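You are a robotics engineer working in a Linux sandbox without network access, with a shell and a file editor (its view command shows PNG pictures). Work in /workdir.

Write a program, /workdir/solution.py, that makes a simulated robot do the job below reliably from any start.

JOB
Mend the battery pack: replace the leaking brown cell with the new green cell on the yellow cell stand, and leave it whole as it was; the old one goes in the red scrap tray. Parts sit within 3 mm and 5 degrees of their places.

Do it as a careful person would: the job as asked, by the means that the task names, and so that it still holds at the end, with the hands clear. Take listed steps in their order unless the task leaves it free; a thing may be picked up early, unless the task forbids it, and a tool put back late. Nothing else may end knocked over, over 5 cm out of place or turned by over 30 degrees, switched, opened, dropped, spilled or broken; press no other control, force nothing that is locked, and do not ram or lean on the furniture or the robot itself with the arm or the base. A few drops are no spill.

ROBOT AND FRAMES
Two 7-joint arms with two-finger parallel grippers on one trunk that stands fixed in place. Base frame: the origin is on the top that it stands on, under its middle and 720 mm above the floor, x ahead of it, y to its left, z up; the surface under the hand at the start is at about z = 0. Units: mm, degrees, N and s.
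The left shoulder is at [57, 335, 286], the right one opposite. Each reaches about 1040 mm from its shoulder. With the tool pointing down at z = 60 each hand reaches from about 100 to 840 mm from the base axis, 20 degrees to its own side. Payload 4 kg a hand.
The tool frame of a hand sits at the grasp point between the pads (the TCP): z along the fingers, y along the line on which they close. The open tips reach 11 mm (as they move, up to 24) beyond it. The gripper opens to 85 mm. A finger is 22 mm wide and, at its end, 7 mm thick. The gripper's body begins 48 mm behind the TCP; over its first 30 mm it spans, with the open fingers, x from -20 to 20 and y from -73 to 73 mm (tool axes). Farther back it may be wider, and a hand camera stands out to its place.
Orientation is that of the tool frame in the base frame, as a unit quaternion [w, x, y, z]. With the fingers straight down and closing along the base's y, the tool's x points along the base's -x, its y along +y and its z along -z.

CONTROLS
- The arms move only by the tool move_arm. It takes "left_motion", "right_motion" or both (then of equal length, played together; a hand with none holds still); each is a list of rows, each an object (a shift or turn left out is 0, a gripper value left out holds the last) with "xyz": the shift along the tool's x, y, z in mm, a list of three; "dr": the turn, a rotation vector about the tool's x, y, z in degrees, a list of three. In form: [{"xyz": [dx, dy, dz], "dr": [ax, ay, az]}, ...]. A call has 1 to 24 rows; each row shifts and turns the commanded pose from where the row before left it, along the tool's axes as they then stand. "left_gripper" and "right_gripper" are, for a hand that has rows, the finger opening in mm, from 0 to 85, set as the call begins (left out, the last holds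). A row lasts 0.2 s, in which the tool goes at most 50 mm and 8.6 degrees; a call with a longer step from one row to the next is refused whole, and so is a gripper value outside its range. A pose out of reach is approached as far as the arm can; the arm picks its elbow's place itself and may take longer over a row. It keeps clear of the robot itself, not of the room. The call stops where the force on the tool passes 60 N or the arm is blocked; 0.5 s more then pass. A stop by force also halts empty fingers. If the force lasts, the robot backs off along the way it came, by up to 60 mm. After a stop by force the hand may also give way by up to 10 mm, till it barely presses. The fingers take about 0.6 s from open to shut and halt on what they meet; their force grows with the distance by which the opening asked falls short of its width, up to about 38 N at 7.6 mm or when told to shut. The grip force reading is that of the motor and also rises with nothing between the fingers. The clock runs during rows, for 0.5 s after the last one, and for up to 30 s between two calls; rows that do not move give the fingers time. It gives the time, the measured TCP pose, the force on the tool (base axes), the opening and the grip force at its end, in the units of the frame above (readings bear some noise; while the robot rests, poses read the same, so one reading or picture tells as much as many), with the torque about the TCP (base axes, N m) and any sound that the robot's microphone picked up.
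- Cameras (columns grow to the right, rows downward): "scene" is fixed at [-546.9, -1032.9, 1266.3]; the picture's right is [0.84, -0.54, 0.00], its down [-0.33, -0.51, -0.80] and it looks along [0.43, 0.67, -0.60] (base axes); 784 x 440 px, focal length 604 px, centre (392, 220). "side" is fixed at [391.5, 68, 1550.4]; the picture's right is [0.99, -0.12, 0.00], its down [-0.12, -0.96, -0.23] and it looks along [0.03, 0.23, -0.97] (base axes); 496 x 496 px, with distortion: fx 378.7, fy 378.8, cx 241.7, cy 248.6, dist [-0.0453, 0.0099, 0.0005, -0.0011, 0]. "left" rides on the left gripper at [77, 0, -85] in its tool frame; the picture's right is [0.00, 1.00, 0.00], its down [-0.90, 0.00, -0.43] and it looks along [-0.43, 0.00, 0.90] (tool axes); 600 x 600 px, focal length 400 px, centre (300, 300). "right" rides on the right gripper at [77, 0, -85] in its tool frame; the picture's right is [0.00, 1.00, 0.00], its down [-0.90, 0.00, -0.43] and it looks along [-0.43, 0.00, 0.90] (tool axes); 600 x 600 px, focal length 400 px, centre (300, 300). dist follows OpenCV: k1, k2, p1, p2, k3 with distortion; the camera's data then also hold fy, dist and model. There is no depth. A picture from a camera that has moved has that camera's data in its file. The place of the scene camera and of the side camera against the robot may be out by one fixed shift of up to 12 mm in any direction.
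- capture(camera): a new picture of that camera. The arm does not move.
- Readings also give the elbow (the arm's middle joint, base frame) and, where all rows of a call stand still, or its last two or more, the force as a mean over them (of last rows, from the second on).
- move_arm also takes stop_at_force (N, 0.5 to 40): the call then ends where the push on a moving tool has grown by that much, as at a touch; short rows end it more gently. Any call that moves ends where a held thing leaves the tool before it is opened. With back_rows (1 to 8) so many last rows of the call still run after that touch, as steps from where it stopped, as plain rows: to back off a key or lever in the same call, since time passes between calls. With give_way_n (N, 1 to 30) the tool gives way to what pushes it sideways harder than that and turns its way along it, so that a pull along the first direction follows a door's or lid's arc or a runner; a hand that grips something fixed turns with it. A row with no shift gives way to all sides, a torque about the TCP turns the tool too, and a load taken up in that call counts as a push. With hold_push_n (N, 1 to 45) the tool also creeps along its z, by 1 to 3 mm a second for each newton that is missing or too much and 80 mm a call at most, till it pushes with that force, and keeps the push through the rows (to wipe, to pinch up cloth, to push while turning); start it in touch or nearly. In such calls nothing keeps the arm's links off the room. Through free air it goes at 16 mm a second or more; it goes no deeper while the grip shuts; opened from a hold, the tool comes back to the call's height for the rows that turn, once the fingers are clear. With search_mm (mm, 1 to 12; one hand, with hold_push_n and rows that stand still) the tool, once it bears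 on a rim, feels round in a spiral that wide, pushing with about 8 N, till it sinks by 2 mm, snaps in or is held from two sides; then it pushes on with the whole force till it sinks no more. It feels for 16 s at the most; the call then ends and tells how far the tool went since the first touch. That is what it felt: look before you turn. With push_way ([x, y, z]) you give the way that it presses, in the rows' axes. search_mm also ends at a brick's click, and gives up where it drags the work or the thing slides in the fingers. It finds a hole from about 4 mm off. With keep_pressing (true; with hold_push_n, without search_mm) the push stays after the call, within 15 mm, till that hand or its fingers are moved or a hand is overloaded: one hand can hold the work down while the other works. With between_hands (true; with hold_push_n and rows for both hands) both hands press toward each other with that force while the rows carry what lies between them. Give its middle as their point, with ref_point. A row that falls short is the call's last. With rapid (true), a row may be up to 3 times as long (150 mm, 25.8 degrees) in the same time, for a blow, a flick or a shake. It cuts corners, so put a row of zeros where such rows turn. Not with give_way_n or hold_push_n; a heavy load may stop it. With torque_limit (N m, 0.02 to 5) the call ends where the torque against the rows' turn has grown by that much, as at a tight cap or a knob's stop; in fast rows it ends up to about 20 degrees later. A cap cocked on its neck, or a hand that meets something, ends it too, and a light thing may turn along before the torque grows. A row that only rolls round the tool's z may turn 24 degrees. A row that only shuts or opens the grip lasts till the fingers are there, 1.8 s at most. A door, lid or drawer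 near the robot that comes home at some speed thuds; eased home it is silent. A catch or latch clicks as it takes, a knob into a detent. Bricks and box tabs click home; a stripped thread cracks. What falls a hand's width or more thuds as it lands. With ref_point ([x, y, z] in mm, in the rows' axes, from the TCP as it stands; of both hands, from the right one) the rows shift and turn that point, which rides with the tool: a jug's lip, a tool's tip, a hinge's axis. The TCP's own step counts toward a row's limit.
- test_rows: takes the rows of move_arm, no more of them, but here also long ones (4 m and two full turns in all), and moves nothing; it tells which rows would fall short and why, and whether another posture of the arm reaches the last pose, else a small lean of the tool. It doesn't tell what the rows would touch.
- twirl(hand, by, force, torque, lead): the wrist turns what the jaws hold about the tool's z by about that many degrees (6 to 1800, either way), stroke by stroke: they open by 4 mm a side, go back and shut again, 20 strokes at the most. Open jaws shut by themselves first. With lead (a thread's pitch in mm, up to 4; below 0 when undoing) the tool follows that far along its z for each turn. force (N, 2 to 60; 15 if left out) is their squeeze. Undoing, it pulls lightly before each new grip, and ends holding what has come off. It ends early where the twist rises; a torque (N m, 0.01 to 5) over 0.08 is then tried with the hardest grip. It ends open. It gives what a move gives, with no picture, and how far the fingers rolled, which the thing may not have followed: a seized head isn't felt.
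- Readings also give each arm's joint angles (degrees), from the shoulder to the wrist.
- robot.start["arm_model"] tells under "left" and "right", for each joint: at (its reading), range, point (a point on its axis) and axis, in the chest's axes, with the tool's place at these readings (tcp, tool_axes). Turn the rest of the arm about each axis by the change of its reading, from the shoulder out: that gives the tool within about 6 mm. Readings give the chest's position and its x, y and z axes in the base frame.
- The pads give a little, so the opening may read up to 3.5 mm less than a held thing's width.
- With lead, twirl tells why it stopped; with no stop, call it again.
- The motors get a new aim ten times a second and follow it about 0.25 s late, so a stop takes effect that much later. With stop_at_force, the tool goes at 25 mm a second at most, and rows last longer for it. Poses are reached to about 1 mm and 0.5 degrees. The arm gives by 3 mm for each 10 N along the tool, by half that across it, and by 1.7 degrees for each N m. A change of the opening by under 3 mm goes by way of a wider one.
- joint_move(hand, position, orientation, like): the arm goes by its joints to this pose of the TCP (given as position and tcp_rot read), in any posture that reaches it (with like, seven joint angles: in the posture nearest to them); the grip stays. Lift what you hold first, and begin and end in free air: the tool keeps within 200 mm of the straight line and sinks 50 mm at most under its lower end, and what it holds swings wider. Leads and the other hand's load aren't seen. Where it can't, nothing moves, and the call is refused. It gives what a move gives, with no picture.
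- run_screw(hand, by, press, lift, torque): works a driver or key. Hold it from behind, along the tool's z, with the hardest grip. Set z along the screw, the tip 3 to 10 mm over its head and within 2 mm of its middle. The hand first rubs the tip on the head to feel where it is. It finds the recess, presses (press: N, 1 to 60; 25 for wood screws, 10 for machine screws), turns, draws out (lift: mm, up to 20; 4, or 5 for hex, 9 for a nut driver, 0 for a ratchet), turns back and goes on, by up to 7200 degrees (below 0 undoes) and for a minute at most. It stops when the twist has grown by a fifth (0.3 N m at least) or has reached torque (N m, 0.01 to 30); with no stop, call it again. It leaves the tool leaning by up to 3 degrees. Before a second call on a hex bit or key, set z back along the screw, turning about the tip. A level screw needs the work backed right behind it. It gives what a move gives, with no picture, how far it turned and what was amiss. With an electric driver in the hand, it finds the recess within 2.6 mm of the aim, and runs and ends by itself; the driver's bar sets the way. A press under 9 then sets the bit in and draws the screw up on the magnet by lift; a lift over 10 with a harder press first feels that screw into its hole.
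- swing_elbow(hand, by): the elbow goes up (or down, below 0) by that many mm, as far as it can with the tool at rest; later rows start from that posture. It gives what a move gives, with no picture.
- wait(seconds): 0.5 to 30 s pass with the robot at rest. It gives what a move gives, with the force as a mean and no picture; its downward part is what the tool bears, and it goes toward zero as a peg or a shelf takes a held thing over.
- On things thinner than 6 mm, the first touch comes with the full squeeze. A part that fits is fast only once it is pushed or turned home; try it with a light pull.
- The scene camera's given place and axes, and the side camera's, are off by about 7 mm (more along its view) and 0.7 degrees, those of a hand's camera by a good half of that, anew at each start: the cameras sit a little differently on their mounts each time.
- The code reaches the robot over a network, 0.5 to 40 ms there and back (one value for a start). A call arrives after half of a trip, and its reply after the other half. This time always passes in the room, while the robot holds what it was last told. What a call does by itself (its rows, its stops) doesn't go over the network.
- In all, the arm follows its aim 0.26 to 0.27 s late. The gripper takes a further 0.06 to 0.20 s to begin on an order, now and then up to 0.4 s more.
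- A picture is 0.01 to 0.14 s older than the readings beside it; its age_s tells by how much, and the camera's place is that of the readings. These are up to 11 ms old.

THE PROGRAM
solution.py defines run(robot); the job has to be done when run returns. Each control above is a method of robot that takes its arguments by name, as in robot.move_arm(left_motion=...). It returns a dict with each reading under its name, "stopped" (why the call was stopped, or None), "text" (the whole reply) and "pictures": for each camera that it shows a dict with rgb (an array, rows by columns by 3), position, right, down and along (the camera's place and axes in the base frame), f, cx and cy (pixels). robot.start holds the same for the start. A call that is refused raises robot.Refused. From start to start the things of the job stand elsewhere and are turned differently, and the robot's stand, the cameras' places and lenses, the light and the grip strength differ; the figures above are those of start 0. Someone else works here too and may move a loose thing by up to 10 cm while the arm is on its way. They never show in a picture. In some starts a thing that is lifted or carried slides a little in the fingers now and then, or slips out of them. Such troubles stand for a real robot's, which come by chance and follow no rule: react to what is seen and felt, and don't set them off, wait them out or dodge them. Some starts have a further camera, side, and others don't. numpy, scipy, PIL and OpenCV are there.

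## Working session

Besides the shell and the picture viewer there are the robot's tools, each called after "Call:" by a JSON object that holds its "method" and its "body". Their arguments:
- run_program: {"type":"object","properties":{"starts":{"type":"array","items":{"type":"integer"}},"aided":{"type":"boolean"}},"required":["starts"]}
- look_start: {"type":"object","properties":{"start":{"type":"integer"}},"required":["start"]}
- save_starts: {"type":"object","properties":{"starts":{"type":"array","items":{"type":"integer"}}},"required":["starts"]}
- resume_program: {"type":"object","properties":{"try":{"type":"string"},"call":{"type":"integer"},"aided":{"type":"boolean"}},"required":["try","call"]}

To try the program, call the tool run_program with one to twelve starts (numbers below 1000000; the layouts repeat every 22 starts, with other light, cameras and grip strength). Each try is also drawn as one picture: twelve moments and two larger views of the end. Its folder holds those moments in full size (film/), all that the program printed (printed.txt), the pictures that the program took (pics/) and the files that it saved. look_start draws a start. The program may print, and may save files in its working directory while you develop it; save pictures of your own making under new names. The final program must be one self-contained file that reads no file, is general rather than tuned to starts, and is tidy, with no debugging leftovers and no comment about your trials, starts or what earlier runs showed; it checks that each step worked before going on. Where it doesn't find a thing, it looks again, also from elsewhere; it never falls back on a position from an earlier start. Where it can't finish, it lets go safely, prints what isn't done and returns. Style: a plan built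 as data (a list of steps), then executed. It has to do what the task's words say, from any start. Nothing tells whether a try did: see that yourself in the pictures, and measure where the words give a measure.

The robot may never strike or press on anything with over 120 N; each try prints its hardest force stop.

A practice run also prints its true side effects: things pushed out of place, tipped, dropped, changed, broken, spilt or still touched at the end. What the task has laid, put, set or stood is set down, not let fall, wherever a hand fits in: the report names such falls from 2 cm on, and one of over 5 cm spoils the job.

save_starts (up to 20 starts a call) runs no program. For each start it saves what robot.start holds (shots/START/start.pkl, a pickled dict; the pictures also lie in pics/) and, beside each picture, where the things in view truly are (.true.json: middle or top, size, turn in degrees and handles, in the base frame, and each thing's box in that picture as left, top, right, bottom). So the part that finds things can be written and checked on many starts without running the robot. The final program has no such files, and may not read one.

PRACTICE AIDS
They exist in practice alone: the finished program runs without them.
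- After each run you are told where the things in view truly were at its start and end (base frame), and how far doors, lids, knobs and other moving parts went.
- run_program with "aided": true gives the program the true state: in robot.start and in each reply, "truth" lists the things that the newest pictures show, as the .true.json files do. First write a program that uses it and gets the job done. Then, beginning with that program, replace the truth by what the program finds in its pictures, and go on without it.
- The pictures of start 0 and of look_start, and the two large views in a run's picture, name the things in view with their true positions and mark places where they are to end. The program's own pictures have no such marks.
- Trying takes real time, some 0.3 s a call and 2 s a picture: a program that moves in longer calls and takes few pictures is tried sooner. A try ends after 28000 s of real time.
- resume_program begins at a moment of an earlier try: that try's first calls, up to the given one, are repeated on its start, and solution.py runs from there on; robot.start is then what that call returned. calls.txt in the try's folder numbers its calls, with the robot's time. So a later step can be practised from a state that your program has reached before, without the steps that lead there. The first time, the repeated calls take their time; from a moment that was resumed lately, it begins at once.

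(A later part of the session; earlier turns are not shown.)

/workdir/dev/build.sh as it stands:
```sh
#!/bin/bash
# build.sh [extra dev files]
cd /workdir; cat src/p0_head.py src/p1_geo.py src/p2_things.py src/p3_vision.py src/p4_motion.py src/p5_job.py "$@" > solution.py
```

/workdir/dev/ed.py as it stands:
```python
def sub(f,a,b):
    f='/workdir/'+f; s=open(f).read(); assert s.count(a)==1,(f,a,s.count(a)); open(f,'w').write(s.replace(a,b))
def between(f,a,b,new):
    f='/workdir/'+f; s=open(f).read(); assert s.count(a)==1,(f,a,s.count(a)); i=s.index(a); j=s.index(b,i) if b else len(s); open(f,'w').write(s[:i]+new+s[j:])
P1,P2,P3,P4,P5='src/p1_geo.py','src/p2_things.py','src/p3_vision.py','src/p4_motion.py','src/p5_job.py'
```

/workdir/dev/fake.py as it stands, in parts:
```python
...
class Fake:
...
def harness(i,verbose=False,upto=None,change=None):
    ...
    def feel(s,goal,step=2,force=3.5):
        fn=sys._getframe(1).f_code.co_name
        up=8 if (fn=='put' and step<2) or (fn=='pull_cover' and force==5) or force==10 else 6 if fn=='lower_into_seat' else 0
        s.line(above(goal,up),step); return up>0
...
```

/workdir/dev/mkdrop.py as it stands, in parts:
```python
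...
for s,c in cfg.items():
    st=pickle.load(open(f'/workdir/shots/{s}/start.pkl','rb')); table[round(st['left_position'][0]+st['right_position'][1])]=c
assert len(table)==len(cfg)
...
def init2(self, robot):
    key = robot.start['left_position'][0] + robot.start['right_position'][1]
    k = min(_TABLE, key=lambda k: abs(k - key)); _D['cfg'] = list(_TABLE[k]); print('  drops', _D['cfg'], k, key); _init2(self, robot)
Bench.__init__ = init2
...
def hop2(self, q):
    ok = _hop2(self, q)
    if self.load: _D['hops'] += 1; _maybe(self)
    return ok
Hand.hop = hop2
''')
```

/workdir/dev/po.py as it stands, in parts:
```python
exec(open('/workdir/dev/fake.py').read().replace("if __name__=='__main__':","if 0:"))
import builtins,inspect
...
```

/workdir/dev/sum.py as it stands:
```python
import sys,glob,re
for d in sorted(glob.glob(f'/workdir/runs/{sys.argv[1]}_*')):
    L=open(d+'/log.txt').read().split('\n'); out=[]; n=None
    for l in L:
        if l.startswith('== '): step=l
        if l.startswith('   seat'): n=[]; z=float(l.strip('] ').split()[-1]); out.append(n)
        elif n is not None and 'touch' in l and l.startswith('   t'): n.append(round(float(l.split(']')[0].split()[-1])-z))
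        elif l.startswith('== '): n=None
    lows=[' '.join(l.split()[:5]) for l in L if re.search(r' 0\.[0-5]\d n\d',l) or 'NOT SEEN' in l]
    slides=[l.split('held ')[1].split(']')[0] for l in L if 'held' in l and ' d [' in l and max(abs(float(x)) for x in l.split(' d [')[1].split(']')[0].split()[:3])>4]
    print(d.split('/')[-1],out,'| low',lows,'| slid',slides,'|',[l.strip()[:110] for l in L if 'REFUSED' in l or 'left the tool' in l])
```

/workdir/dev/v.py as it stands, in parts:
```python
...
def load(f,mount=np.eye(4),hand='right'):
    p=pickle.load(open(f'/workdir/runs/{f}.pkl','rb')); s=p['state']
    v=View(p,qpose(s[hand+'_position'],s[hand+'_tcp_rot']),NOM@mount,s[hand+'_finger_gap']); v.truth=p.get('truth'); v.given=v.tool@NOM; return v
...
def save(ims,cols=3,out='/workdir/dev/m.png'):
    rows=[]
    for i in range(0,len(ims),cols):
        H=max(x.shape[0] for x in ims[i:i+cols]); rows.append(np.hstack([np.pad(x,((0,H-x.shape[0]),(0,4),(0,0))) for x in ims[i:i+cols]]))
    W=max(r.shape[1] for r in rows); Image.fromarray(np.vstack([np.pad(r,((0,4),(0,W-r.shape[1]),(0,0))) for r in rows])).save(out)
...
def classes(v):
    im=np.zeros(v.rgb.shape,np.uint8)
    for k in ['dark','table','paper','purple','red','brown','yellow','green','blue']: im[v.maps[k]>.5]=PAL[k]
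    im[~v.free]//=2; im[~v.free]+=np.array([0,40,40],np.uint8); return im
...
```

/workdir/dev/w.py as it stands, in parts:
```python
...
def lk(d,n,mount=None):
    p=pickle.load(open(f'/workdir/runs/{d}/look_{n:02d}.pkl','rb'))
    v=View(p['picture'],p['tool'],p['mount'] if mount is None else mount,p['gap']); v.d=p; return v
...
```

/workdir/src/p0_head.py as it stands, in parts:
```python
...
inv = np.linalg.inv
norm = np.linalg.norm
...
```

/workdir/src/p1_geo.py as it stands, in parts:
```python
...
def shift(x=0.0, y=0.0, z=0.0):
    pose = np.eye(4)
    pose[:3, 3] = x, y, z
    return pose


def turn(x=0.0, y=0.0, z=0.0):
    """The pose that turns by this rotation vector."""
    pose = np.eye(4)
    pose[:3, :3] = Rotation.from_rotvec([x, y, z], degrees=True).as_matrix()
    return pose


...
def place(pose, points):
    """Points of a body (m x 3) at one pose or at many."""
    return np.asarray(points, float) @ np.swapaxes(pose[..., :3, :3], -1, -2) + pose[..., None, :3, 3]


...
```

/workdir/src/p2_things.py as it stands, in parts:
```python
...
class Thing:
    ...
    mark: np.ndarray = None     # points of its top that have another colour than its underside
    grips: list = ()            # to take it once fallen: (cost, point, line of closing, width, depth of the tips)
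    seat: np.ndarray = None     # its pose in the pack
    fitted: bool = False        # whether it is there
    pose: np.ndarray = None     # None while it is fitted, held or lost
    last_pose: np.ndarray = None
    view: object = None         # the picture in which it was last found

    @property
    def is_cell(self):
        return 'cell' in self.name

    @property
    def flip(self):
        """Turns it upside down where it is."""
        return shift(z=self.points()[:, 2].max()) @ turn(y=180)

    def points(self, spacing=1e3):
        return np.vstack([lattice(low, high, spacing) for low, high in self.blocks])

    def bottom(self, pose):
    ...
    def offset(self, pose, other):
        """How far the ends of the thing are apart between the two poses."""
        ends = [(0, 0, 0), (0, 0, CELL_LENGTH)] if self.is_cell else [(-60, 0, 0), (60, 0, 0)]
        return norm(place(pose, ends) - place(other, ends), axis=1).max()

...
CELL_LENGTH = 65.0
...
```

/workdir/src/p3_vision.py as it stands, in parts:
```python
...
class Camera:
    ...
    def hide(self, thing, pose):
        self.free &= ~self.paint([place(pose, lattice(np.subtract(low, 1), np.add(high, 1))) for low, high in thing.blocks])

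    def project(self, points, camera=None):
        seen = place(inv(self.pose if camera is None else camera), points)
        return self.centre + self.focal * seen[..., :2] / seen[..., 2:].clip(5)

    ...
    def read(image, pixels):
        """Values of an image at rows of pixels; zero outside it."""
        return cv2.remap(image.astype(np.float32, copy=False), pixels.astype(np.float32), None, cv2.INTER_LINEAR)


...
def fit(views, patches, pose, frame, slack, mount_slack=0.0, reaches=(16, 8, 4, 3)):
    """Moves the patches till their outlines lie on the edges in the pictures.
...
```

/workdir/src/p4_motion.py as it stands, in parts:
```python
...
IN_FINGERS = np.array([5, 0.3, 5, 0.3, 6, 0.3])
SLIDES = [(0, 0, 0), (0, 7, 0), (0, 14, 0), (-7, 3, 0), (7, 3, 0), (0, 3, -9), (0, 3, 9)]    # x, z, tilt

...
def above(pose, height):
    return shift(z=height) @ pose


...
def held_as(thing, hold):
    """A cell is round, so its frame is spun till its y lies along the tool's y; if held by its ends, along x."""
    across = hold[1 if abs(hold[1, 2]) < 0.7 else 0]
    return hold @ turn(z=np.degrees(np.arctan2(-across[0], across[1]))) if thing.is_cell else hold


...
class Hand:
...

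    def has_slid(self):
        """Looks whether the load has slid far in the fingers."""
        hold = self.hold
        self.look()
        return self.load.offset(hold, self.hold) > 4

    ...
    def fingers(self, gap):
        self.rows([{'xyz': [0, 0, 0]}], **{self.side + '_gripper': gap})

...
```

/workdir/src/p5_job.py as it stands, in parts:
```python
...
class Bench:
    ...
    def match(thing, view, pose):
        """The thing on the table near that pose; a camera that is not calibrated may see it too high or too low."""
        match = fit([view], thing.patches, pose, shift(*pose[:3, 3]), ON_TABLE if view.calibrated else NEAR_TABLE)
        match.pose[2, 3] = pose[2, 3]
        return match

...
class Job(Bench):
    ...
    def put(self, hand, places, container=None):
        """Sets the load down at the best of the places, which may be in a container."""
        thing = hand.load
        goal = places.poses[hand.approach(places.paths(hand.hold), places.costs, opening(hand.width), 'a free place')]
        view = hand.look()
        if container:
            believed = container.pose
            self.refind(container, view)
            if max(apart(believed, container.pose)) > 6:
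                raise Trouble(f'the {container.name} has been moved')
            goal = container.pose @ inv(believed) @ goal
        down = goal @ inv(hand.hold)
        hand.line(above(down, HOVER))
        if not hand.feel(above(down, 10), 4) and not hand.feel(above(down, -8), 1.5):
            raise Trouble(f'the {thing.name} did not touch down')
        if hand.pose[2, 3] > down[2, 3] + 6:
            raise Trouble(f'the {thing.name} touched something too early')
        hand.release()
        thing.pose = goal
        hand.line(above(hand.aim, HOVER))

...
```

```bash
cd /workdir && cat > dev/t.py <<'E'
exec(open('/workdir/dev/ed.py').read())
between(P4,'''        if self.load:
            poses = [self.pose @ shift(x, 0, z)''','    def has_slid','''        if self.load:
            if self.calibrated:
                self.measure_hold(view)
            view.hide(self.load, self.pose @ self.hold)
        return view

    def measure_hold(self, view):
        """Takes on a new hold where the picture shows the load clearly elsewhere in the fingers."""
        thing, believed = self.load, self.pose @ self.hold
        steady = fit([view], thing.patches, believed, self.pose, IN_FINGERS / 20, reaches=(4, 3))
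        poses = [self.pose @ shift(x, 0, z) @ turn(y=tilt) @ self.hold for x, z, tilt in SLIDES]
        slid = max((fit([view], thing.patches, pose, self.pose, IN_FINGERS) for pose in poses), key=lambda match: match.merit)
        pixels = view.project(place(slid.pose, thing.ends)) - view.project(place(believed, thing.ends))
        if slid.share > 0.45 and slid.merit > 1.25 * steady.merit and norm(pixels, axis=1).max() > 3.5:
            self.hold = held_as(thing, inv(self.pose) @ slid.pose)

''')
sub(P4,"(0, 3, -9), (0, 3, 9)]","(0, 3, -9), (0, 3, 9), (0, 8, -25), (0, 8, 25)]")
sub(P2,'''    def points(self, spacing=1e3):''','''    @property
    def ends(self):
        return [(0, 0, 0), (0, 0, CELL_LENGTH)] if self.is_cell else [(-60, 0, 0), (60, 0, 0)]

    def points(self, spacing=1e3):''')
sub(P2,'''        ends = [(0, 0, 0), (0, 0, CELL_LENGTH)] if self.is_cell else [(-60, 0, 0), (60, 0, 0)]
        return norm(place(pose, ends) - place(other, ends), axis=1).max()''','''        return norm(place(pose, self.ends) - place(other, self.ends), axis=1).max()''')
sub(P5,"hand.feel(above(down, -8), 1.5)","hand.feel(above(down, -22), 1.5)")
s=open('dev/mkdrop.py').read()
s=s.replace("round(st['left_position'][0]+st['right_position'][1])","tuple(st['left_position'][:2]+st['right_position'][:2])").replace("robot.start['left_position'][0] + robot.start['right_position'][1]","np.r_[robot.start['left_position'][:2], robot.start['right_position'][:2]]").replace("abs(k - key)","norm(k - key)")
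open('dev/mkdrop.py','w').write(s)
s=open('dev/fake.py').read()
s=s.replace("up=8 if (fn=='put' and step<2) or","up=22 if (fn=='put' and step<2) else 8 if")
open('dev/fake.py','w').write(s)
E
python dev/t.py
python dev/mkdrop.py "{0:[('cover',1,2,0,0,0)], 1:[('board',1,1,0,0,0),('old cell',1,2,0,0,0)], 3:[('new cell',1,1,0,0,20),('cover',2,2,35,0,0)], 5:[('board',2,1,50,0,40)]}" && head -3 dev/drop.py | cut -c1-400 && dev/build.sh dev/dbg.py dev/drop.py && python dev/fake.py 3 | cut -c1-250
cat > dev/t.py <<'E'
exec(open('/workdir/dev/w.py').read())
save([pickle.load(open(f'/workdir/runs/032_start1/under_{n}_0.pkl','rb'))[0]['rgb'] for n in('board','cover')],2)
E
python dev/t.py
```

```text
_TABLE = {(413.5, 201.7, 451.5, -87.0): [('cover', 1, 2, 0, 0, 0)], (442.6, 124.3, 492.2, -230.6): [('board', 1, 1, 0, 0, 0), ('old cell', 1, 2, 0, 0, 0)], (477.1, 560.3, 371.4, 58.9): [('new cell', 1, 1, 0, 0, 20), ('cover', 2, 2, 35, 0, 0)], (433.3, 154.3, 496.2, -221.5): [('board', 2, 1, 50, 0, 40)]}

raise the hands: cpu 0.0 sim 4
find the things on the bench: cpu 0.2 sim 6
calibrate the hand camera: cpu 0.6 sim 19
look at the new cell: cpu 0.5 sim 2
take the cover off: cpu 6.7 sim 66
take the contact board off: cpu 3.7 sim 24
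find the leaking cell: cpu 0.2 sim 3
put the leaking cell in the scrap tray: cpu 1.0 sim 31
fit the new cell: cpu 1.2 sim 34
fit the contact board: cpu 0.9 sim 23
fit the cover: cpu 2.2 sim 42
press the cover home and try it: cpu 0.6 sim 14
take the hands away: cpu 0.1 sim 7
3 cpu18 sim275 c150 p36 hold44 l^cover:12 v340,-225l12t0h104 r^board:0 v90,125l0t0h114 r^old:13 v36,-207l49t62h103 r^new:0 v175,164l0t0h102 r^board:0 v174,187l0t0h106 r^cover:0 v174,187l0t0h140 r^cover:0 v174,187l0t0h0
```

View /workdir/dev/m.png

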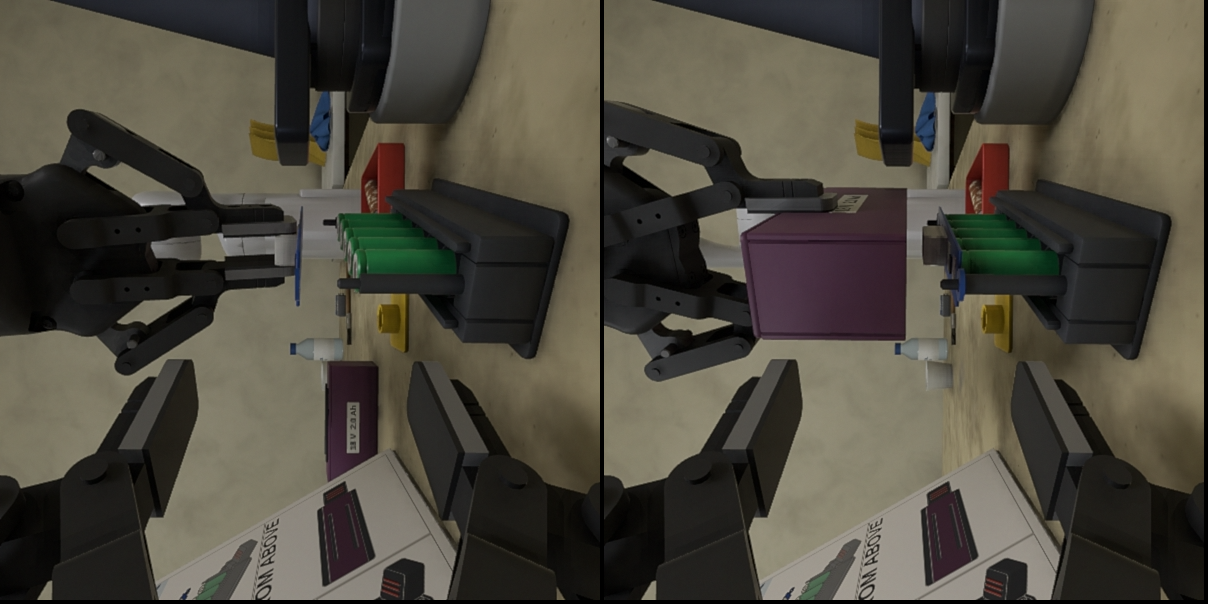

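Call:
{"method": "run_program", "body": {"starts": [0,1,3,5], "aided": true}}

```text
start 0: the program ran to its end; ended at 352 s after 186 calls; force stops 0; side effects: none; picture: runs/033_start0/film.png
truly, at the start (base frame, mm): battery pack case middle [150.0, 48.0, 39.0], turned -106.0 degrees; green cell middle [248.0, 41.0, 33.0], turned -26.0 degrees; pack cover middle [155.0, 65.0, 61.0], turned -106.0 degrees; red scrap tray top [60.0, -170.0, 3.0], turned -90.0 degrees; leaflet middle [393.0, 160.0, 133.0], turned -93.0 degrees; yellow cell stand middle [180.0, -125.0, 10.0], turned -90.0 degrees
truly, at the end (base frame, mm): battery pack case middle [149.0, 49.0, 39.0], turned -107.0 degrees; green cell middle [148.0, 44.0, 37.0], turned -142.0 degrees; pack cover middle [154.0, 66.0, 61.0], turned -107.0 degrees; leaking brown cell middle [49.0, -187.0, 12.0], turned -36.0 degrees; red scrap tray top [60.0, -170.0, 3.0], turned -90.0 degrees; alcohol bottle cap middle [280.0, -660.0, 117.0], turned 90.0 degrees; parts washing cup middle [320.0, -560.0, 25.0], turned 90.0 degrees; cleaning alcohol bottle middle [280.0, -660.0, 58.0], turned 90.0 degrees; dusting brush middle [148.0, -515.0, 4.0], turned 10.0 degrees; blackened fuse middle [150.0, -400.0, 3.0], turned 100.0 degrees
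truly, parts that move: spares drawer slides from 0 (shut) to 280 (open) mm: 0 at the start, 0 to 0 on the way, 0 at the end; tool drawer slides from 0 (shut) to 280 (open) mm: 0 at the start, 0 to 0 on the way, 0 at the end
take the cover off: the left arm has lost the cover
The pack is mended.

start 1: the program ran to its end; ended at 324 s after 170 calls; force stops 0; side effects: none; picture: runs/033_start1/film.png
truly, at the start (base frame, mm): battery pack case middle [126.0, 15.0, 39.0], turned -111.0 degrees; green cell middle [242.0, -5.0, 33.0], turned 158.0 degrees; pack cover middle [132.0, 31.0, 61.0], turned -111.0 degrees; red scrap tray top [60.0, -170.0, 3.0], turned -90.0 degrees; leaflet middle [396.0, 69.0, 133.0], turned -88.0 degrees; yellow cell stand middle [180.0, -125.0, 10.0], turned -90.0 degrees
truly, at the end (base frame, mm): battery pack case middle [126.0, 15.0, 39.0], turned -111.0 degrees; green cell middle [149.0, 75.0, 37.0], turned -111.0 degrees; green cell middle [140.0, 53.0, 37.0], turned -111.0 degrees; green cell middle [132.0, 32.0, 37.0], turned -111.0 degrees; green cell middle [215.0, -25.0, 33.0], turned -175.0 degrees; green cell middle [115.0, -11.0, 37.0], turned -112.0 degrees; blue contact board middle [114.0, 176.0, 7.0], turned -148.0 degrees; pack cover middle [315.0, -251.0, 31.0], turned 180.0 degrees; leaking brown cell middle [80.0, -164.0, 12.0], turned -6.0 degrees; red scrap tray top [60.0, -173.0, 3.0], turned -91.0 degrees; alcohol bottle cap middle [280.0, -660.0, 117.0], turned 90.0 degrees; parts washing cup middle [320.0, -560.0, 25.0], turned 90.0 degrees; cleaning alcohol bottle middle [280.0, -660.0, 58.0], turned 90.0 degrees; dusting brush middle [148.0, -515.0, 4.0], turned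 10.0 degrees; blackened fuse middle [150.0, -400.0, 3.0], turned 100.0 degrees
truly, parts that move: spares drawer slides from 0 (shut) to 280 (open) mm: 0 at the start, 0 to 0 on the way, 0 at the end; tool drawer slides from 0 (shut) to 280 (open) mm: 0 at the start, 0 to 0 on the way, 0 at the end
take the contact board off: the right arm has lost the board
put the leaking cell in the scrap tray: the right arm has lost the old cell
fit the new cell: the pack is not where it was
fit the new cell: no grasp takes the new cell to its place
fit the new cell: no grasp takes the new cell to its place
fit the new cell: no grasp takes the new cell to its place
fit the new cell: no grasp takes the new cell to its place
fit the new cell: no grasp takes the new cell to its place
Not done: fit the new cell; fit the contact board; fit the cover; press the cover home and try it; take the hands away

start 3: the program ran to its end; ended at 490 s after 278 calls; force stops 0; side effects: none; picture: runs/033_start3/film.png
truly, at the start (base frame, mm): battery pack case middle [175.0, 170.0, 39.0], turned -88.0 degrees; green cell middle [209.0, -7.0, 33.0], turned -6.0 degrees; pack cover middle [174.0, 187.0, 61.0], turned -88.0 degrees; red scrap tray top [60.0, -170.0, 3.0], turned -90.0 degrees; leaflet middle [400.0, 99.0, 133.0], turned -90.0 degrees; soldering station switch middle [764.0, 669.0, 47.0], slid to 0.0 (shut 0.0, open 8.0); yellow cell stand middle [180.0, -125.0, 10.0], turned -90.0 degrees; soldering station plug middle [774.0, 500.0, 20.0], turned 90.0 degrees; soldering heat dial middle [808.0, 667.0, 48.0], turned to 0.0 degrees (shut 0.0, open 120.0); soldering station middle [788.0, 635.0, 12.0], turned -180.0 degrees; soldering station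 cord middle [818.0, 516.0, 38.0]
truly, at the end (base frame, mm): battery pack case middle [174.0, 170.0, 39.0], turned -88.0 degrees; pack cover middle [173.0, 188.0, 61.0], turned -89.0 degrees; leaking brown cell middle [51.0, -192.0, 12.0], turned -40.0 degrees; red scrap tray top [60.0, -170.0, 3.0], turned -90.0 degrees; alcohol bottle cap middle [280.0, -660.0, 117.0], turned 90.0 degrees; parts washing cup middle [320.0, -560.0, 25.0], turned 90.0 degrees; cleaning alcohol bottle middle [280.0, -660.0, 58.0], turned 90.0 degrees; dusting brush middle [148.0, -515.0, 4.0], turned 10.0 degrees
truly, parts that move: soldering station switch slides from 0 (shut) to 8 (open) mm: 0 at the start, 0 to 0 on the way, 0 at the end; soldering heat dial turns from 0 (shut) to 120 (open) degrees: 0 at the start, 0 to 0 on the way, 0 at the end; spares drawer slides from 0 (shut) to 280 (open) mm: 0 at the start, 0 to 0 on the way, 0 at the end; tool drawer slides from 0 (shut) to 280 (open) mm: 0 at the start, 0 to 0 on the way, 0 at the end
fit the new cell: the right arm has lost the new cell
fit the new cell: the right arm has lost the new cell
fit the cover: the right arm has lost the cover
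The pack is mended.

start 5: the program ran to its end; ended at 360 s after 193 calls; force stops 0; side effects: none; picture: runs/033_start5/film.png
truly, at the start (base frame, mm): battery pack case middle [121.0, 44.0, 39.0], turned -88.0 degrees; green cell middle [153.0, -203.0, 33.0], turned -57.0 degrees; pack cover middle [121.0, 61.0, 61.0], turned -88.0 degrees; red scrap tray top [60.0, -170.0, 3.0], turned -90.0 degrees; leaflet middle [393.0, 188.0, 133.0], turned -78.0 degrees; yellow cell stand middle [180.0, -125.0, 10.0], turned -90.0 degrees
truly, at the end (base frame, mm): battery pack case middle [122.0, 42.0, 39.0], turned -89.0 degrees; blue contact board middle [166.0, 60.0, 7.0], turned -89.0 degrees; pack cover middle [365.0, -150.0, 31.0], turned 0.0 degrees; leaking brown cell middle [50.0, -182.0, 12.0], turned 142.0 degrees; red scrap tray top [60.0, -170.0, 3.0], turned -90.0 degrees; alcohol bottle cap middle [280.0, -660.0, 117.0], turned 90.0 degrees; parts washing cup middle [320.0, -560.0, 25.0], turned 90.0 degrees; cleaning alcohol bottle middle [280.0, -660.0, 58.0], turned 90.0 degrees; dusting brush middle [148.0, -515.0, 4.0], turned 10.0 degrees; blackened fuse middle [150.0, -400.0, 3.0], turned 100.0 degrees
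truly, parts that move: spares drawer slides from 0 (shut) to 280 (open) mm: 0 at the start, 0 to 0 on the way, 0 at the end; tool drawer slides from 0 (shut) to 280 (open) mm: 0 at the start, 0 to 0 on the way, 0 at the end
fit the contact board: the right arm has lost the board
fit the contact board: the fingers met something on their way to the board
fit the contact board: no grasp takes the board to its place
fit the contact board: no grasp takes the board to its place
fit the contact board: no grasp takes the board to its place
fit the contact board: the fingers met something on their way to the board
Not done: fit the contact board; fit the cover; press the cover home and try it; take the hands away
```

```bash
cd /workdir && echo START1; sed -n '/DROPPED/,$p' runs/033_start1/log.txt | cut -c1-170 | head -60; echo START5;  sed -n '/DROPPED/,$p' runs/033_start5/log.txt | cut -c1-170
```

```text
START1
  DROPPED ('board', 1, 1, 0, 0, 0) [115.  174.9  44.4]
take the contact board off: the right arm has lost the board
  #15 pack 0.99 n215 [124.4  15.   39. ] err [-0.6 -0.  -0. ] yaw -111.6/-112.0 tilt 0.0/0
  #15 board 0.79 n100 [113.5 176.    7. ] err [-0.5  0.   0. ] yaw -148.4/-148.0 tilt 0.0/0
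== take the contact board off t159 c80
== find the leaking cell t159 c80
  #16 pack 0.95 n207 [125.3  15.1  39. ] err [ 0.3  0.1 -0. ] yaw -111.8/-112.0 tilt 0.0/0
== put the leaking cell in the scrap tray t162 c82
  #17 pack 0.97 n191 [125.3  15.7  39. ] err [ 0.3  0.7 -0. ] yaw -111.7/-112.0 tilt 0.0/0
   grasp right old cell gap 17.8 tcp [123.6  12.5  64.9] lean 25 F[ 0.1 -0.2  0.3]
  #18 held old cell 0.59 n66 d [ 0. -0. -0. -0. -0.  0.] [123.9  11.8 126.1] err [-0.1  1.8  0.1] yaw -111.8/-112.0 tilt 0.0/0
  DROPPED ('old cell', 1, 2, 0, 0, 0) [ 70.8 -86.6  96. ]
put the leaking cell in the scrap tray: the right arm has lost the old cell
  #19 pack 0.94 n15 [301.  -14.6  39. ] err [175.  -29.6  -0. ] yaw 166.0/-111.0 tilt 0.0/0
  #19 old cell 0.62 n41 [  79.  -167.1    9. ] err [-1.  -3.1 -3. ] yaw 84.3/-6.0 tilt 90.0/90
== put the leaking cell in the scrap tray t195 c96
  #20 tray 1.00 n223 [  59.3 -173.1    3. ] err [-0.7 -0.1  0. ] yaw 88.9/-91.0 tilt 0.0/None
== fit the new cell t198 c98
  #21 new cell 1.00 n40 [241.7  -5.1  32.5] err [-0.3 -0.1 -0.5] yaw -26.1/158.0 tilt 0.0/0
  #22 new cell 0.89 n57 [241.6  -5.5  32.5] err [-0.4 -0.5 -0.5] yaw -38.1/158.0 tilt 0.0/0
   grasp right new cell gap 17.9 tcp [241.8  -6.   65.4] lean 0 F[-0.   0.1  0.1]
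  #23 held new cell 0.72 n62 d [0. 0. 0. 0. 0. 0.] [241.8  -5.2 123.1] err [-0.2 -0.2  0.1] yaw 2.2/158.0 tilt 0.2/0
  #24 held new cell 0.86 n72 d [0. 0. 0. 0. 0. 0.] [337.4  28.1 164.5] err [ 0.4  0.1 -0.5] yaw -14.1/141.0 tilt 0.3/0
  #24 pack NOT SEEN
fit the new cell: the pack is not where it was
  #25 held new cell 0.93 n79 d [0. 0. 0. 0. 0. 0.] [335.4 -17.5 221.8] err [-0.6 -0.5 -0.2] yaw -14.2/141.0 tilt 11.7/12
  #25 pack 0.62 n65 [ 299.8 -258.9   39. ] err [ 173.8 -273.9   -0. ] yaw 179.6/-111.0 tilt 0.0/0
== fit the new cell t223 c112
  #26 held new cell 0.68 n58 d [0. 0. 0. 0. 0. 0.] [214.5 -25.4  77.3] err [ 0.5 -0.4 -0.7] yaw 29.9/-175.0 tilt 0.1/0
   t236 c118 right [214.7 -24.7  65.4] F[0.9 0.2 0.5] gap 17.9 touch
  #27 new cell 1.00 n40 [214.5 -24.8  32.5] err [-0.5  0.2 -0.5] yaw 40.5/-175.0 tilt 0.0/0
fit the new cell: no grasp takes the new cell to its place
  #28 pack NOT SEEN
  #29 pack 0.49 n50 [ 332.1 -259.5   39. ] err [ 206.1 -274.5   -0. ] yaw -0.6/-111.0 tilt 0.0/0
== fit the new cell t255 c129
  #30 new cell 1.00 n40 [214.9 -24.5  32.5] err [-0.1  0.5 -0.5] yaw 61.9/-175.0 tilt 0.0/0
fit the new cell: no grasp takes the new cell to its place
  #31 pack NOT SEEN
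  #32 pack 0.54 n54 [ 332.9 -259.3   39. ] err [ 206.9 -274.3   -0. ] yaw -0.5/-111.0 tilt 0.0/0
== fit the new cell t272 c138
  #33 new cell 1.00 n40 [214.7 -24.2  32.5] err [-0.3  0.8 -0.5] yaw 45.2/-175.0 tilt 0.0/0
fit the new cell: no grasp takes the new cell to its place
  #34 pack NOT SEEN
  #35 pack 0.47 n47 [ 332.  -260.3   39. ] err [ 206.  -275.3   -0. ] yaw -0.5/-111.0 tilt 0.0/0
== fit the new cell t290 c147
  #36 new cell 1.00 n40 [214.3 -24.6  32.5] err [-0.7  0.4 -0.5] yaw 29.9/-175.0 tilt 0.0/0
fit the new cell: no grasp takes the new cell to its place
  #37 pack NOT SEEN
  #38 pack 0.46 n46 [ 333.1 -260.7   39. ] err [ 207.1 -275.7    0. ] yaw -0.5/-111.0 tilt 0.0/0
== fit the new cell t310 c158
  #39 new cell 1.00 n40 [214.2 -24.3  32.5] err [-0.8  0.7 -0.5] yaw 23.4/-175.0 tilt 0.0/0
fit the new cell: no grasp takes the new cell to its place
Not done: fit the new cell; fit the contact board; fit the cover; press the cover home and try it; take the hands away
START5
  DROPPED ('board', 2, 1, 50, 0, 40) [190.3  61.1 102.3]
fit the contact board: the right arm has lost the board
  #29 pack 0.67 n55 [ 381.8 -158.4   39. ] err [ 259.8 -200.4   -0. ] yaw 0.5/-89.0 tilt 0.0/0
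  #29 board 0.87 n98 [165.9  60.    7. ] err [-0.1 -0.   0. ] yaw -89.2/-89.0 tilt 0.0/0
== fit the contact board t265 c141
  #30 board 0.76 n139 [166.3  60.1   7. ] err [0.3 0.1 0. ] yaw -89.2/-89.0 tilt 0.0/0
  #31 board 0.98 n224 [166.7  60.5   7. ] err [0.7 0.5 0. ] yaw -89.4/-89.0 tilt 0.0/0
   t283 c149 right [167.   59.8  52.5] F[ 1.2 -1.   0.7] gap 40.0 touch
fit the contact board: the fingers met something on their way to the board
  #32 pack 0.91 n43 [121.2  43.4  39. ] err [-0.8  1.4 -0. ] yaw -89.4/-89.0 tilt 0.0/0
== fit the contact board t297 c155
  #33 board 0.80 n146 [166.2  60.    7. ] err [0.2 0.  0. ] yaw -89.2/-89.0 tilt 0.0/0
fit the contact board: no grasp takes the board to its place
  #34 pack 0.99 n245 [121.9  41.   39. ] err [-0.1 -1.  -0. ] yaw -88.5/-89.0 tilt 0.0/0
== fit the contact board t308 c161
  #35 board 0.82 n149 [166.4  60.4   7. ] err [0.4 0.4 0. ] yaw -89.2/-89.0 tilt 0.0/0
fit the contact board: no grasp takes the board to its place
  #36 pack 0.98 n241 [121.3  41.5  39. ] err [-0.7 -0.5 -0. ] yaw -88.6/-89.0 tilt 0.0/0
== fit the contact board t321 c168
  #37 board 0.81 n147 [166.3  60.4   7. ] err [0.3 0.4 0. ] yaw -89.3/-89.0 tilt 0.0/0
fit the contact board: no grasp takes the board to its place
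  #38 pack NOT SEEN
  #39 pack 0.66 n52 [ 384.2 -160.3   39. ] err [ 262.2 -202.3   -0. ] yaw 0.0/-89.0 tilt 0.0/0
== fit the contact board t332 c175
  #40 board 0.93 n172 [166.3  60.7   7. ] err [0.3 0.7 0. ] yaw -89.2/-89.0 tilt 0.0/0
  #41 board 0.97 n219 [166.4  60.7   7. ] err [0.4 0.7 0. ] yaw -89.3/-89.0 tilt 0.0/0
   t348 c185 right [166.1  59.9  52.7] F[-1.2 -0.9  1.5] gap 40.0 touch
fit the contact board: the fingers met something on their way to the board
Not done: fit the contact board; fit the cover; press the cover home and try it; take the hands away
```

```bash
cd /workdir && echo START3; sed -n '/DROPPED/,$p' runs/033_start3/log.txt | cut -c1-170;  echo START0; sed -n '/DROPPED/,$p' runs/033_start0/log.txt | cut -c1-170 | head -10; python dev/sum.py 033 | cut -d'|' -f1
```

```text
START3
  DROPPED ('new cell', 1, 1, 0, 0, 20) [223.5 165.  102.1]
fit the new cell: the right arm has lost the new cell
  #24 pack 0.95 n160 [172.9 169.   39. ] err [-0.1 -1.  -0. ] yaw -87.8/-88.0 tilt 0.0/0
  #24 new cell 0.98 n65 [251.6 182.4   9. ] err [-0.4 -0.6 -0. ] yaw -149.7/120.0 tilt 90.0/90
== fit the new cell t215 c120
  #25 new cell 0.65 n72 [251.1 182.6   9. ] err [-0.9 -0.4 -0. ] yaw -149.3/120.0 tilt 90.0/90
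  #26 new cell 0.80 n106 [251.9 182.8   9. ] err [-0.1 -0.2  0. ] yaw 30.3/120.0 tilt 90.0/90
   grasp right new cell gap 18.0 tcp [261.  187.4  26.2] lean 0 F[-0.  -0.1 -0.1]
  #27 held new cell 1.00 n95 d [ 0. -0.  0. -0. -0. -0.] [250.8 181.7  53.9] err [-0.2 -0.3 -0.1] yaw -59.8/120.0 tilt 90.0/90
  #28 held new cell 1.00 n95 d [ 0. -0.  0. -0. -0. -0.] [240.   99.6  53.8] err [ 0.  -0.4 -0.2] yaw -171.0/0.0 tilt 90.0/90
   t248 c136 right [240.2  91.8  41.5] F[-1.1  1.   9.3] gap 0.1 touch
fit the new cell: the right arm has lost the new cell
   t249 c137 right [240.1  88.8  44.3] F[-0.4 -0.4  0. ] gap 0.1 stopped in row 4 (right hand): the held thing left the tool; the commanded pose is now the measured one
  #29 pack 1.00 n158 [173.2 169.4  39. ] err [ 0.2 -0.6 -0. ] yaw -87.9/-88.0 tilt 0.0/0
  #29 new cell 1.00 n60 [240.8  99.8   9. ] err [-0.2 -0.2 -0. ] yaw -89.9/0.0 tilt 90.0/90
== fit the new cell t252 c140
  #30 new cell 0.94 n97 [241.  100.7   9. ] err [ 0.   0.7 -0. ] yaw -90.0/0.0 tilt 90.0/90
  #31 new cell 1.00 n127 [240.5 100.    9. ] err [-0.5  0.  -0. ] yaw -89.9/0.0 tilt 90.0/90
   grasp right new cell gap 18.3 tcp [241.3  77.2  27. ] lean 35 F[ 0.   0.2 -0.1]
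  #32 held new cell 1.00 n103 d [-0.  0.  0. -0.  0.  0.] [239.6 100.6  54.4] err [-0.4 -0.4  0.4] yaw -112.8/0.0 tilt 89.9/90
  #33 held new cell 0.93 n95 d [-0.  0.  0. -0.  0.  0.] [139.7 -24.8  77.8] err [-0.3  0.2  0.8] yaw 150.2/165.0 tilt 0.2/0
   t293 c161 right [155.8 -34.7  56.2] F[ 0.3 -0.7  1.3] gap 18.3 touch
  #34 new cell 1.00 n40 [140.4 -25.   32.5] err [ 0.4  0.  -0.5] yaw 155.9/165.0 tilt 0.0/0
  #35 new cell 1.00 n88 [140.4 -24.8  32.5] err [ 0.4  0.2 -0.5] yaw 159.4/165.0 tilt 0.0/0
   grasp right new cell gap 18.1 tcp [140.1 -24.7  62.4] lean 0 F[-0.4  0.   0.3]
  #36 held new cell 0.84 n73 d [ 0.  0.  0.  0. -0. -0.] [140.9 -26.   78.2] err [-0.1 -0.   0.2] yaw 158.4/165.0 tilt 0.2/1
  #37 held new cell 0.83 n72 d [ 0.  0.  0.  0. -0. -0.] [242.  196.1 134.3] err [ 0.   0.1 -0.7] yaw 92.1/98.0 tilt 0.1/0
  #37 pack 0.99 n297 [173.5 169.5  39. ] err [ 0.5 -0.5 -0. ] yaw -87.9/-88.0 tilt 0.0/0
   seat [173.7 164.4  66.4]
   t332 c182 right [174.1 164.1  66.3] F[ 0.8 -0.6  1.1] gap 18.1 touch
  #38 pack 0.97 n329 [173.5 169.6  39. ] err [ 0.5  0.6 -0. ] yaw -87.9/-88.0 tilt 0.0/0
  #38 new cell 1.00 n29 [174.  163.8  36.7] err [-0.  -0.2 -0.3] yaw -87.9/98.0 tilt 0.0/0
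== fit the contact board t336 c186
  #39 board 0.91 n165 [ 64.7 125.    7. ] err [-0.3  1.   0. ] yaw -59.8/-60.0 tilt 0.0/0
  #40 board 1.00 n229 [ 64.8 124.8   7. ] err [-0.2  0.8 -0. ] yaw -59.8/-60.0 tilt 0.0/0
   grasp right board gap 16.1 tcp [ 64.6 124.9  26.4] lean 0 F[-0.   0.1 -0. ]
  #41 held board 1.00 n173 d [ 0.  0.  0. -0.  0.  0.] [ 64.6 125.4  53.6] err [-0.4  0.4 -0.4] yaw -59.7/-60.0 tilt 0.4/0
  #42 held board 1.00 n171 d [ 0.  0.  0. -0.  0.  0.] [224.2 159.6 108.3] err [0.2 0.6 0.3] yaw -87.7/-88.0 tilt 0.1/0
  #42 pack 0.90 n122 [173.6 169.7  39. ] err [ 0.6  0.7 -0. ] yaw -88.1/-88.0 tilt 0.0/0
   seat [173.  187.4  95.4]
   t368 c204 right [172.9 187.2  95.6] F[-0.4  0.   0.7] gap 16.1 touch
  #43 pack 0.96 n282 [173.5 168.9  39. ] err [ 0.5 -0.1 -0. ] yaw -88.2/-88.0 tilt 0.0/0
  #43 board 1.00 n203 [173.1 186.7  77.5] err [0.1 0.7 1.5] yaw -88.4/-88.0 tilt 1.2/0
== fit the cover t372 c208
  #44 cover 0.99 n484 [ 339.2 -225.6   31. ] err [0.2 0.4 0. ] yaw 180.0/180.0 tilt 0.0/0
  #45 cover 0.98 n537 [ 339.5 -225.5   31. ] err [0.5 0.5 0. ] yaw 179.9/180.0 tilt 0.0/0
   grasp right cover gap 42.4 tcp [ 340.  -225.3   55.5] lean 0 F[ 0.  -0.1  0.6]
  #46 held cover 0.96 n522 d [ 0.  0.  0. -0. -0.  0.] [ 339.3 -225.6   77.2] err [ 0.3 -0.6  0.2] yaw -179.8/-180.0 tilt 0.3/0
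  DROPPED ('cover', 2, 2, 35, 0, 0) [ 280.2 -158.4  151.6]
fit the cover: the right arm has lost the cover
  #47 pack 0.97 n377 [173.  168.8  39. ] err [ 0.  -0.2 -0. ] yaw -88.3/-88.0 tilt 0.0/0
  #47 cover NOT SEEN
  #48 cover 0.84 n248 [ 244.3 -160.3   31. ] err [-0.7  0.7 -0. ] yaw -120.7/-121.0 tilt 0.0/0
== fit the cover t418 c229
  #49 cover 0.95 n462 [ 244.6 -160.1   31. ] err [-0.4  0.9 -0. ] yaw -120.6/-121.0 tilt 0.0/0
  #50 cover 0.92 n543 [ 244.8 -160.8   31. ] err [-0.2  0.2 -0. ] yaw -120.7/-121.0 tilt 0.0/0
   grasp right cover gap 42.1 tcp [ 255.5 -143.7   56.8] lean 0 F[-0.  -0.2  0.2]
  #51 held cover 0.74 n434 d [0. 0. 0. 0. 0. 0.] [ 244.3 -161.3   76. ] err [ 0.3 -0.3 -0. ] yaw -120.7/-121.0 tilt 0.0/0
  #52 held cover 0.81 n484 d [ 0.7 -0.1  2.3 -0.2 -2.6  0.1] [ 83.2 154.5 160. ] err [ 0.2 -0.5 -0. ] yaw -88.7/-89.0 tilt 2.6/3
  #52 pack 0.85 n305 [174.  168.8  39. ] err [ 1.  -0.2 -0. ] yaw -88.5/-88.0 tilt 0.0/0
   seat [172.9 207.2  89.1]
   t453 c247 right [173.8 207.9  94.6] F[-0.7 -0.3  0.9] gap 42.1 touch
  #53 held cover 0.85 n503 d [ 0.  0. -0.  0. -0.  0.] [174.3 187.   66.5] err [ 0.3 -0.  -0.5] yaw -88.8/-89.0 tilt 0.1/0
   weight -2.61
   t460 c252 right [172.7 207.7  89.1] F[ 0.3 -0.1 -1.6] gap 42.1 touch heard: snap
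  #54 pack NOT SEEN
  #54 cover 0.97 n520 [172.8 186.7  61.1] err [-0.2 -0.3  0.1] yaw -88.9/-89.0 tilt 0.6/0
== press the cover home and try it t464 c256
  #55 pack 0.94 n780 [173.6 169.2  39. ] err [-0.4  0.2 -0. ] yaw -88.7/-88.0 tilt 0.0/0
   grasp right cover gap 41.9 tcp [173.4 186.   86.3] lean 0 F[-0.1  0.1  0.3]
   t475 c263 right [173.4 186.1  86.3] F[ 0.4 -0.3  0.2] gap 41.9 touch
   weight 4.28
   t481 c266 right [173.1 186.8  86.3] F[0.5 1.  0.6] gap 41.9 touch
== take the hands away t484 c268
The pack is mended.
START0
  DROPPED ('cover', 1, 2, 0, 0, 0) [ 315.4 -199.6   44. ]
take the cover off: the left arm has lost the cover
  #12 pack 0.98 n380 [149.3  47.8  39. ] err [-0.7 -0.2 -0. ] yaw -106.4/-106.0 tilt 0.0/0
  #12 cover NOT SEEN
  #13 cover 0.82 n273 [ 315.8 -198.9   31. ] err [-0.2  1.1 -0. ] yaw -89.8/-90.0 tilt 0.0/0
== take the cover off t137 c62
== take the contact board off t137 c62
  #14 pack 0.95 n626 [149.3  47.6  39. ] err [-0.7 -0.4 -0. ] yaw -106.5/-106.0 tilt 0.0/0
   grasp right board gap 15.9 tcp [153.7  64.5  95.7] lean 0 F[ 0.2 -0.1  0.3]
  #15 held board 0.92 n154 d [ 0.  0.  0.  0. -0. -0.] [154.   63.8 122.1] err [ 0.  -0.2  0.1] yaw -106.4/-106.0 tilt 0.3/1
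033_start0 [[0], [0], [0]] 
033_start1 [] 
033_start3 [[0], [0], [6, 0]] 
033_start5 [[0]] 
```

```bash
cd /workdir && grep -l 'left the tool\|has lost' runs/*/log.txt runs/*/printed.txt 2>/dev/null | cut -d/ -f2 | sort -u | while read d; do echo "$d: $(grep -h -B2 -m1 'left the tool' runs/$d/log.txt | cut -c1-110 | tr '\n' '|') $(grep -h 'has lost' runs/$d/printed.txt | head -2 | tr '\n' '|')"; done | cut -c1-520
cat > dev/t.py <<'E'
exec(open('/workdir/dev/w.py').read())
ims=[]
for d,n in [('033_start1',19),('033_start5',29),('033_start5',32)]:
    v=lk(d,n); ims+=[v.rgb.clip(0,255).astype(np.uint8)]
for d,n in [('033_start1',19),('033_start5',29),('033_start5',32)]:
    v=lk(d,n); ims+=[classes(v)]
save(ims,3)
E
python dev/t.py
```

```text
023_start31:   #25 cover 0.99 n540 [ 331.5 -248.9   31. ] err [0.5 0.1 0. ] yaw -0.1/0.0 tilt 0.0/0|   grasp right cover gap 42.1 tcp [ 332.8 -248.7   55.5] lean 0 F[-0.   0.1  0.2]|   t282 c145 right [ 288.9 -248.1  251.7] F[-0.8 -0.7  0.8] gap 0.0 stopped (right hand): the held thing left | fit the cover: the right arm has lost the cover|
023_start34:   #22 new cell 0.99 n128 [ 179. -225.    9.] err [-0. -0.  0.] yaw 150.6/-120.0 tilt 90.0/90|   grasp right new cell gap 18.2 tcp [ 155.4 -211.7   27. ] lean 45 F[ 0.1  0.  -0. ]|   t262 c136 right [ 155.9 -211.8   51. ] F[-0.2 -0.9  0.6] gap 0.3 stopped in row 8 (right hand): the held th| fit the new cell: the right arm has lost the new cell|fit the new cell: the right arm has lost the new cell|
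025_start46:   #28 cover 0.65 n354 [ 390.5 -224.1   31. ] err [ 0.5 -0.1  0. ] yaw 29.9/30.0 tilt 0.0/0|   grasp right cover gap 42.0 tcp [ 390.6 -224.8   57.1] lean 0 F[ 0.  -0.1  0.1]|   t338 c171 right [ 253.6 -169.6  177. ] F[-1.1  0.4 -0.2] gap 0.0 stopped (right hand): the held thing left | fit the cover: the right arm has lost the cover|
028_start46:   #26 new cell 0.85 n105 [364.1 -98.4  32.5] err [ 0.1 -0.4 -0.5] yaw 150.5/60.0 tilt 0.0/0|   grasp right new cell gap 18.0 tcp [364.3 -98.7  62. ] lean 0 F[ 0.1 -0.1 -0.2]|   t274 c137 right [364.7 -98.  100.7] F[-0.3 -0.3  0.2] gap 0.0 stopped in row 12 (right hand): the held thin| fit the new cell: the right arm has lost the new cell|
033_start0:  take the cover off: the left arm has lost the cover|
033_start1:  take the contact board off: the right arm has lost the board|put the leaking cell in the scrap tray: the right arm has lost the old cell|
033_start3:    t248 c136 right [240.2  91.8  41.5] F[-1.1  1.   9.3] gap 0.1 touch|fit the new cell: the right arm has lost the new cell|   t249 c137 right [240.1  88.8  44.3] F[-0.4 -0.4  0. ] gap 0.1 stopped in row 4 (right hand): the held thing| fit the new cell: the right arm has lost the new cell|fit the new cell: the right arm has lost the new cell|
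033_start5:  fit the contact board: the right arm has lost the board|
```

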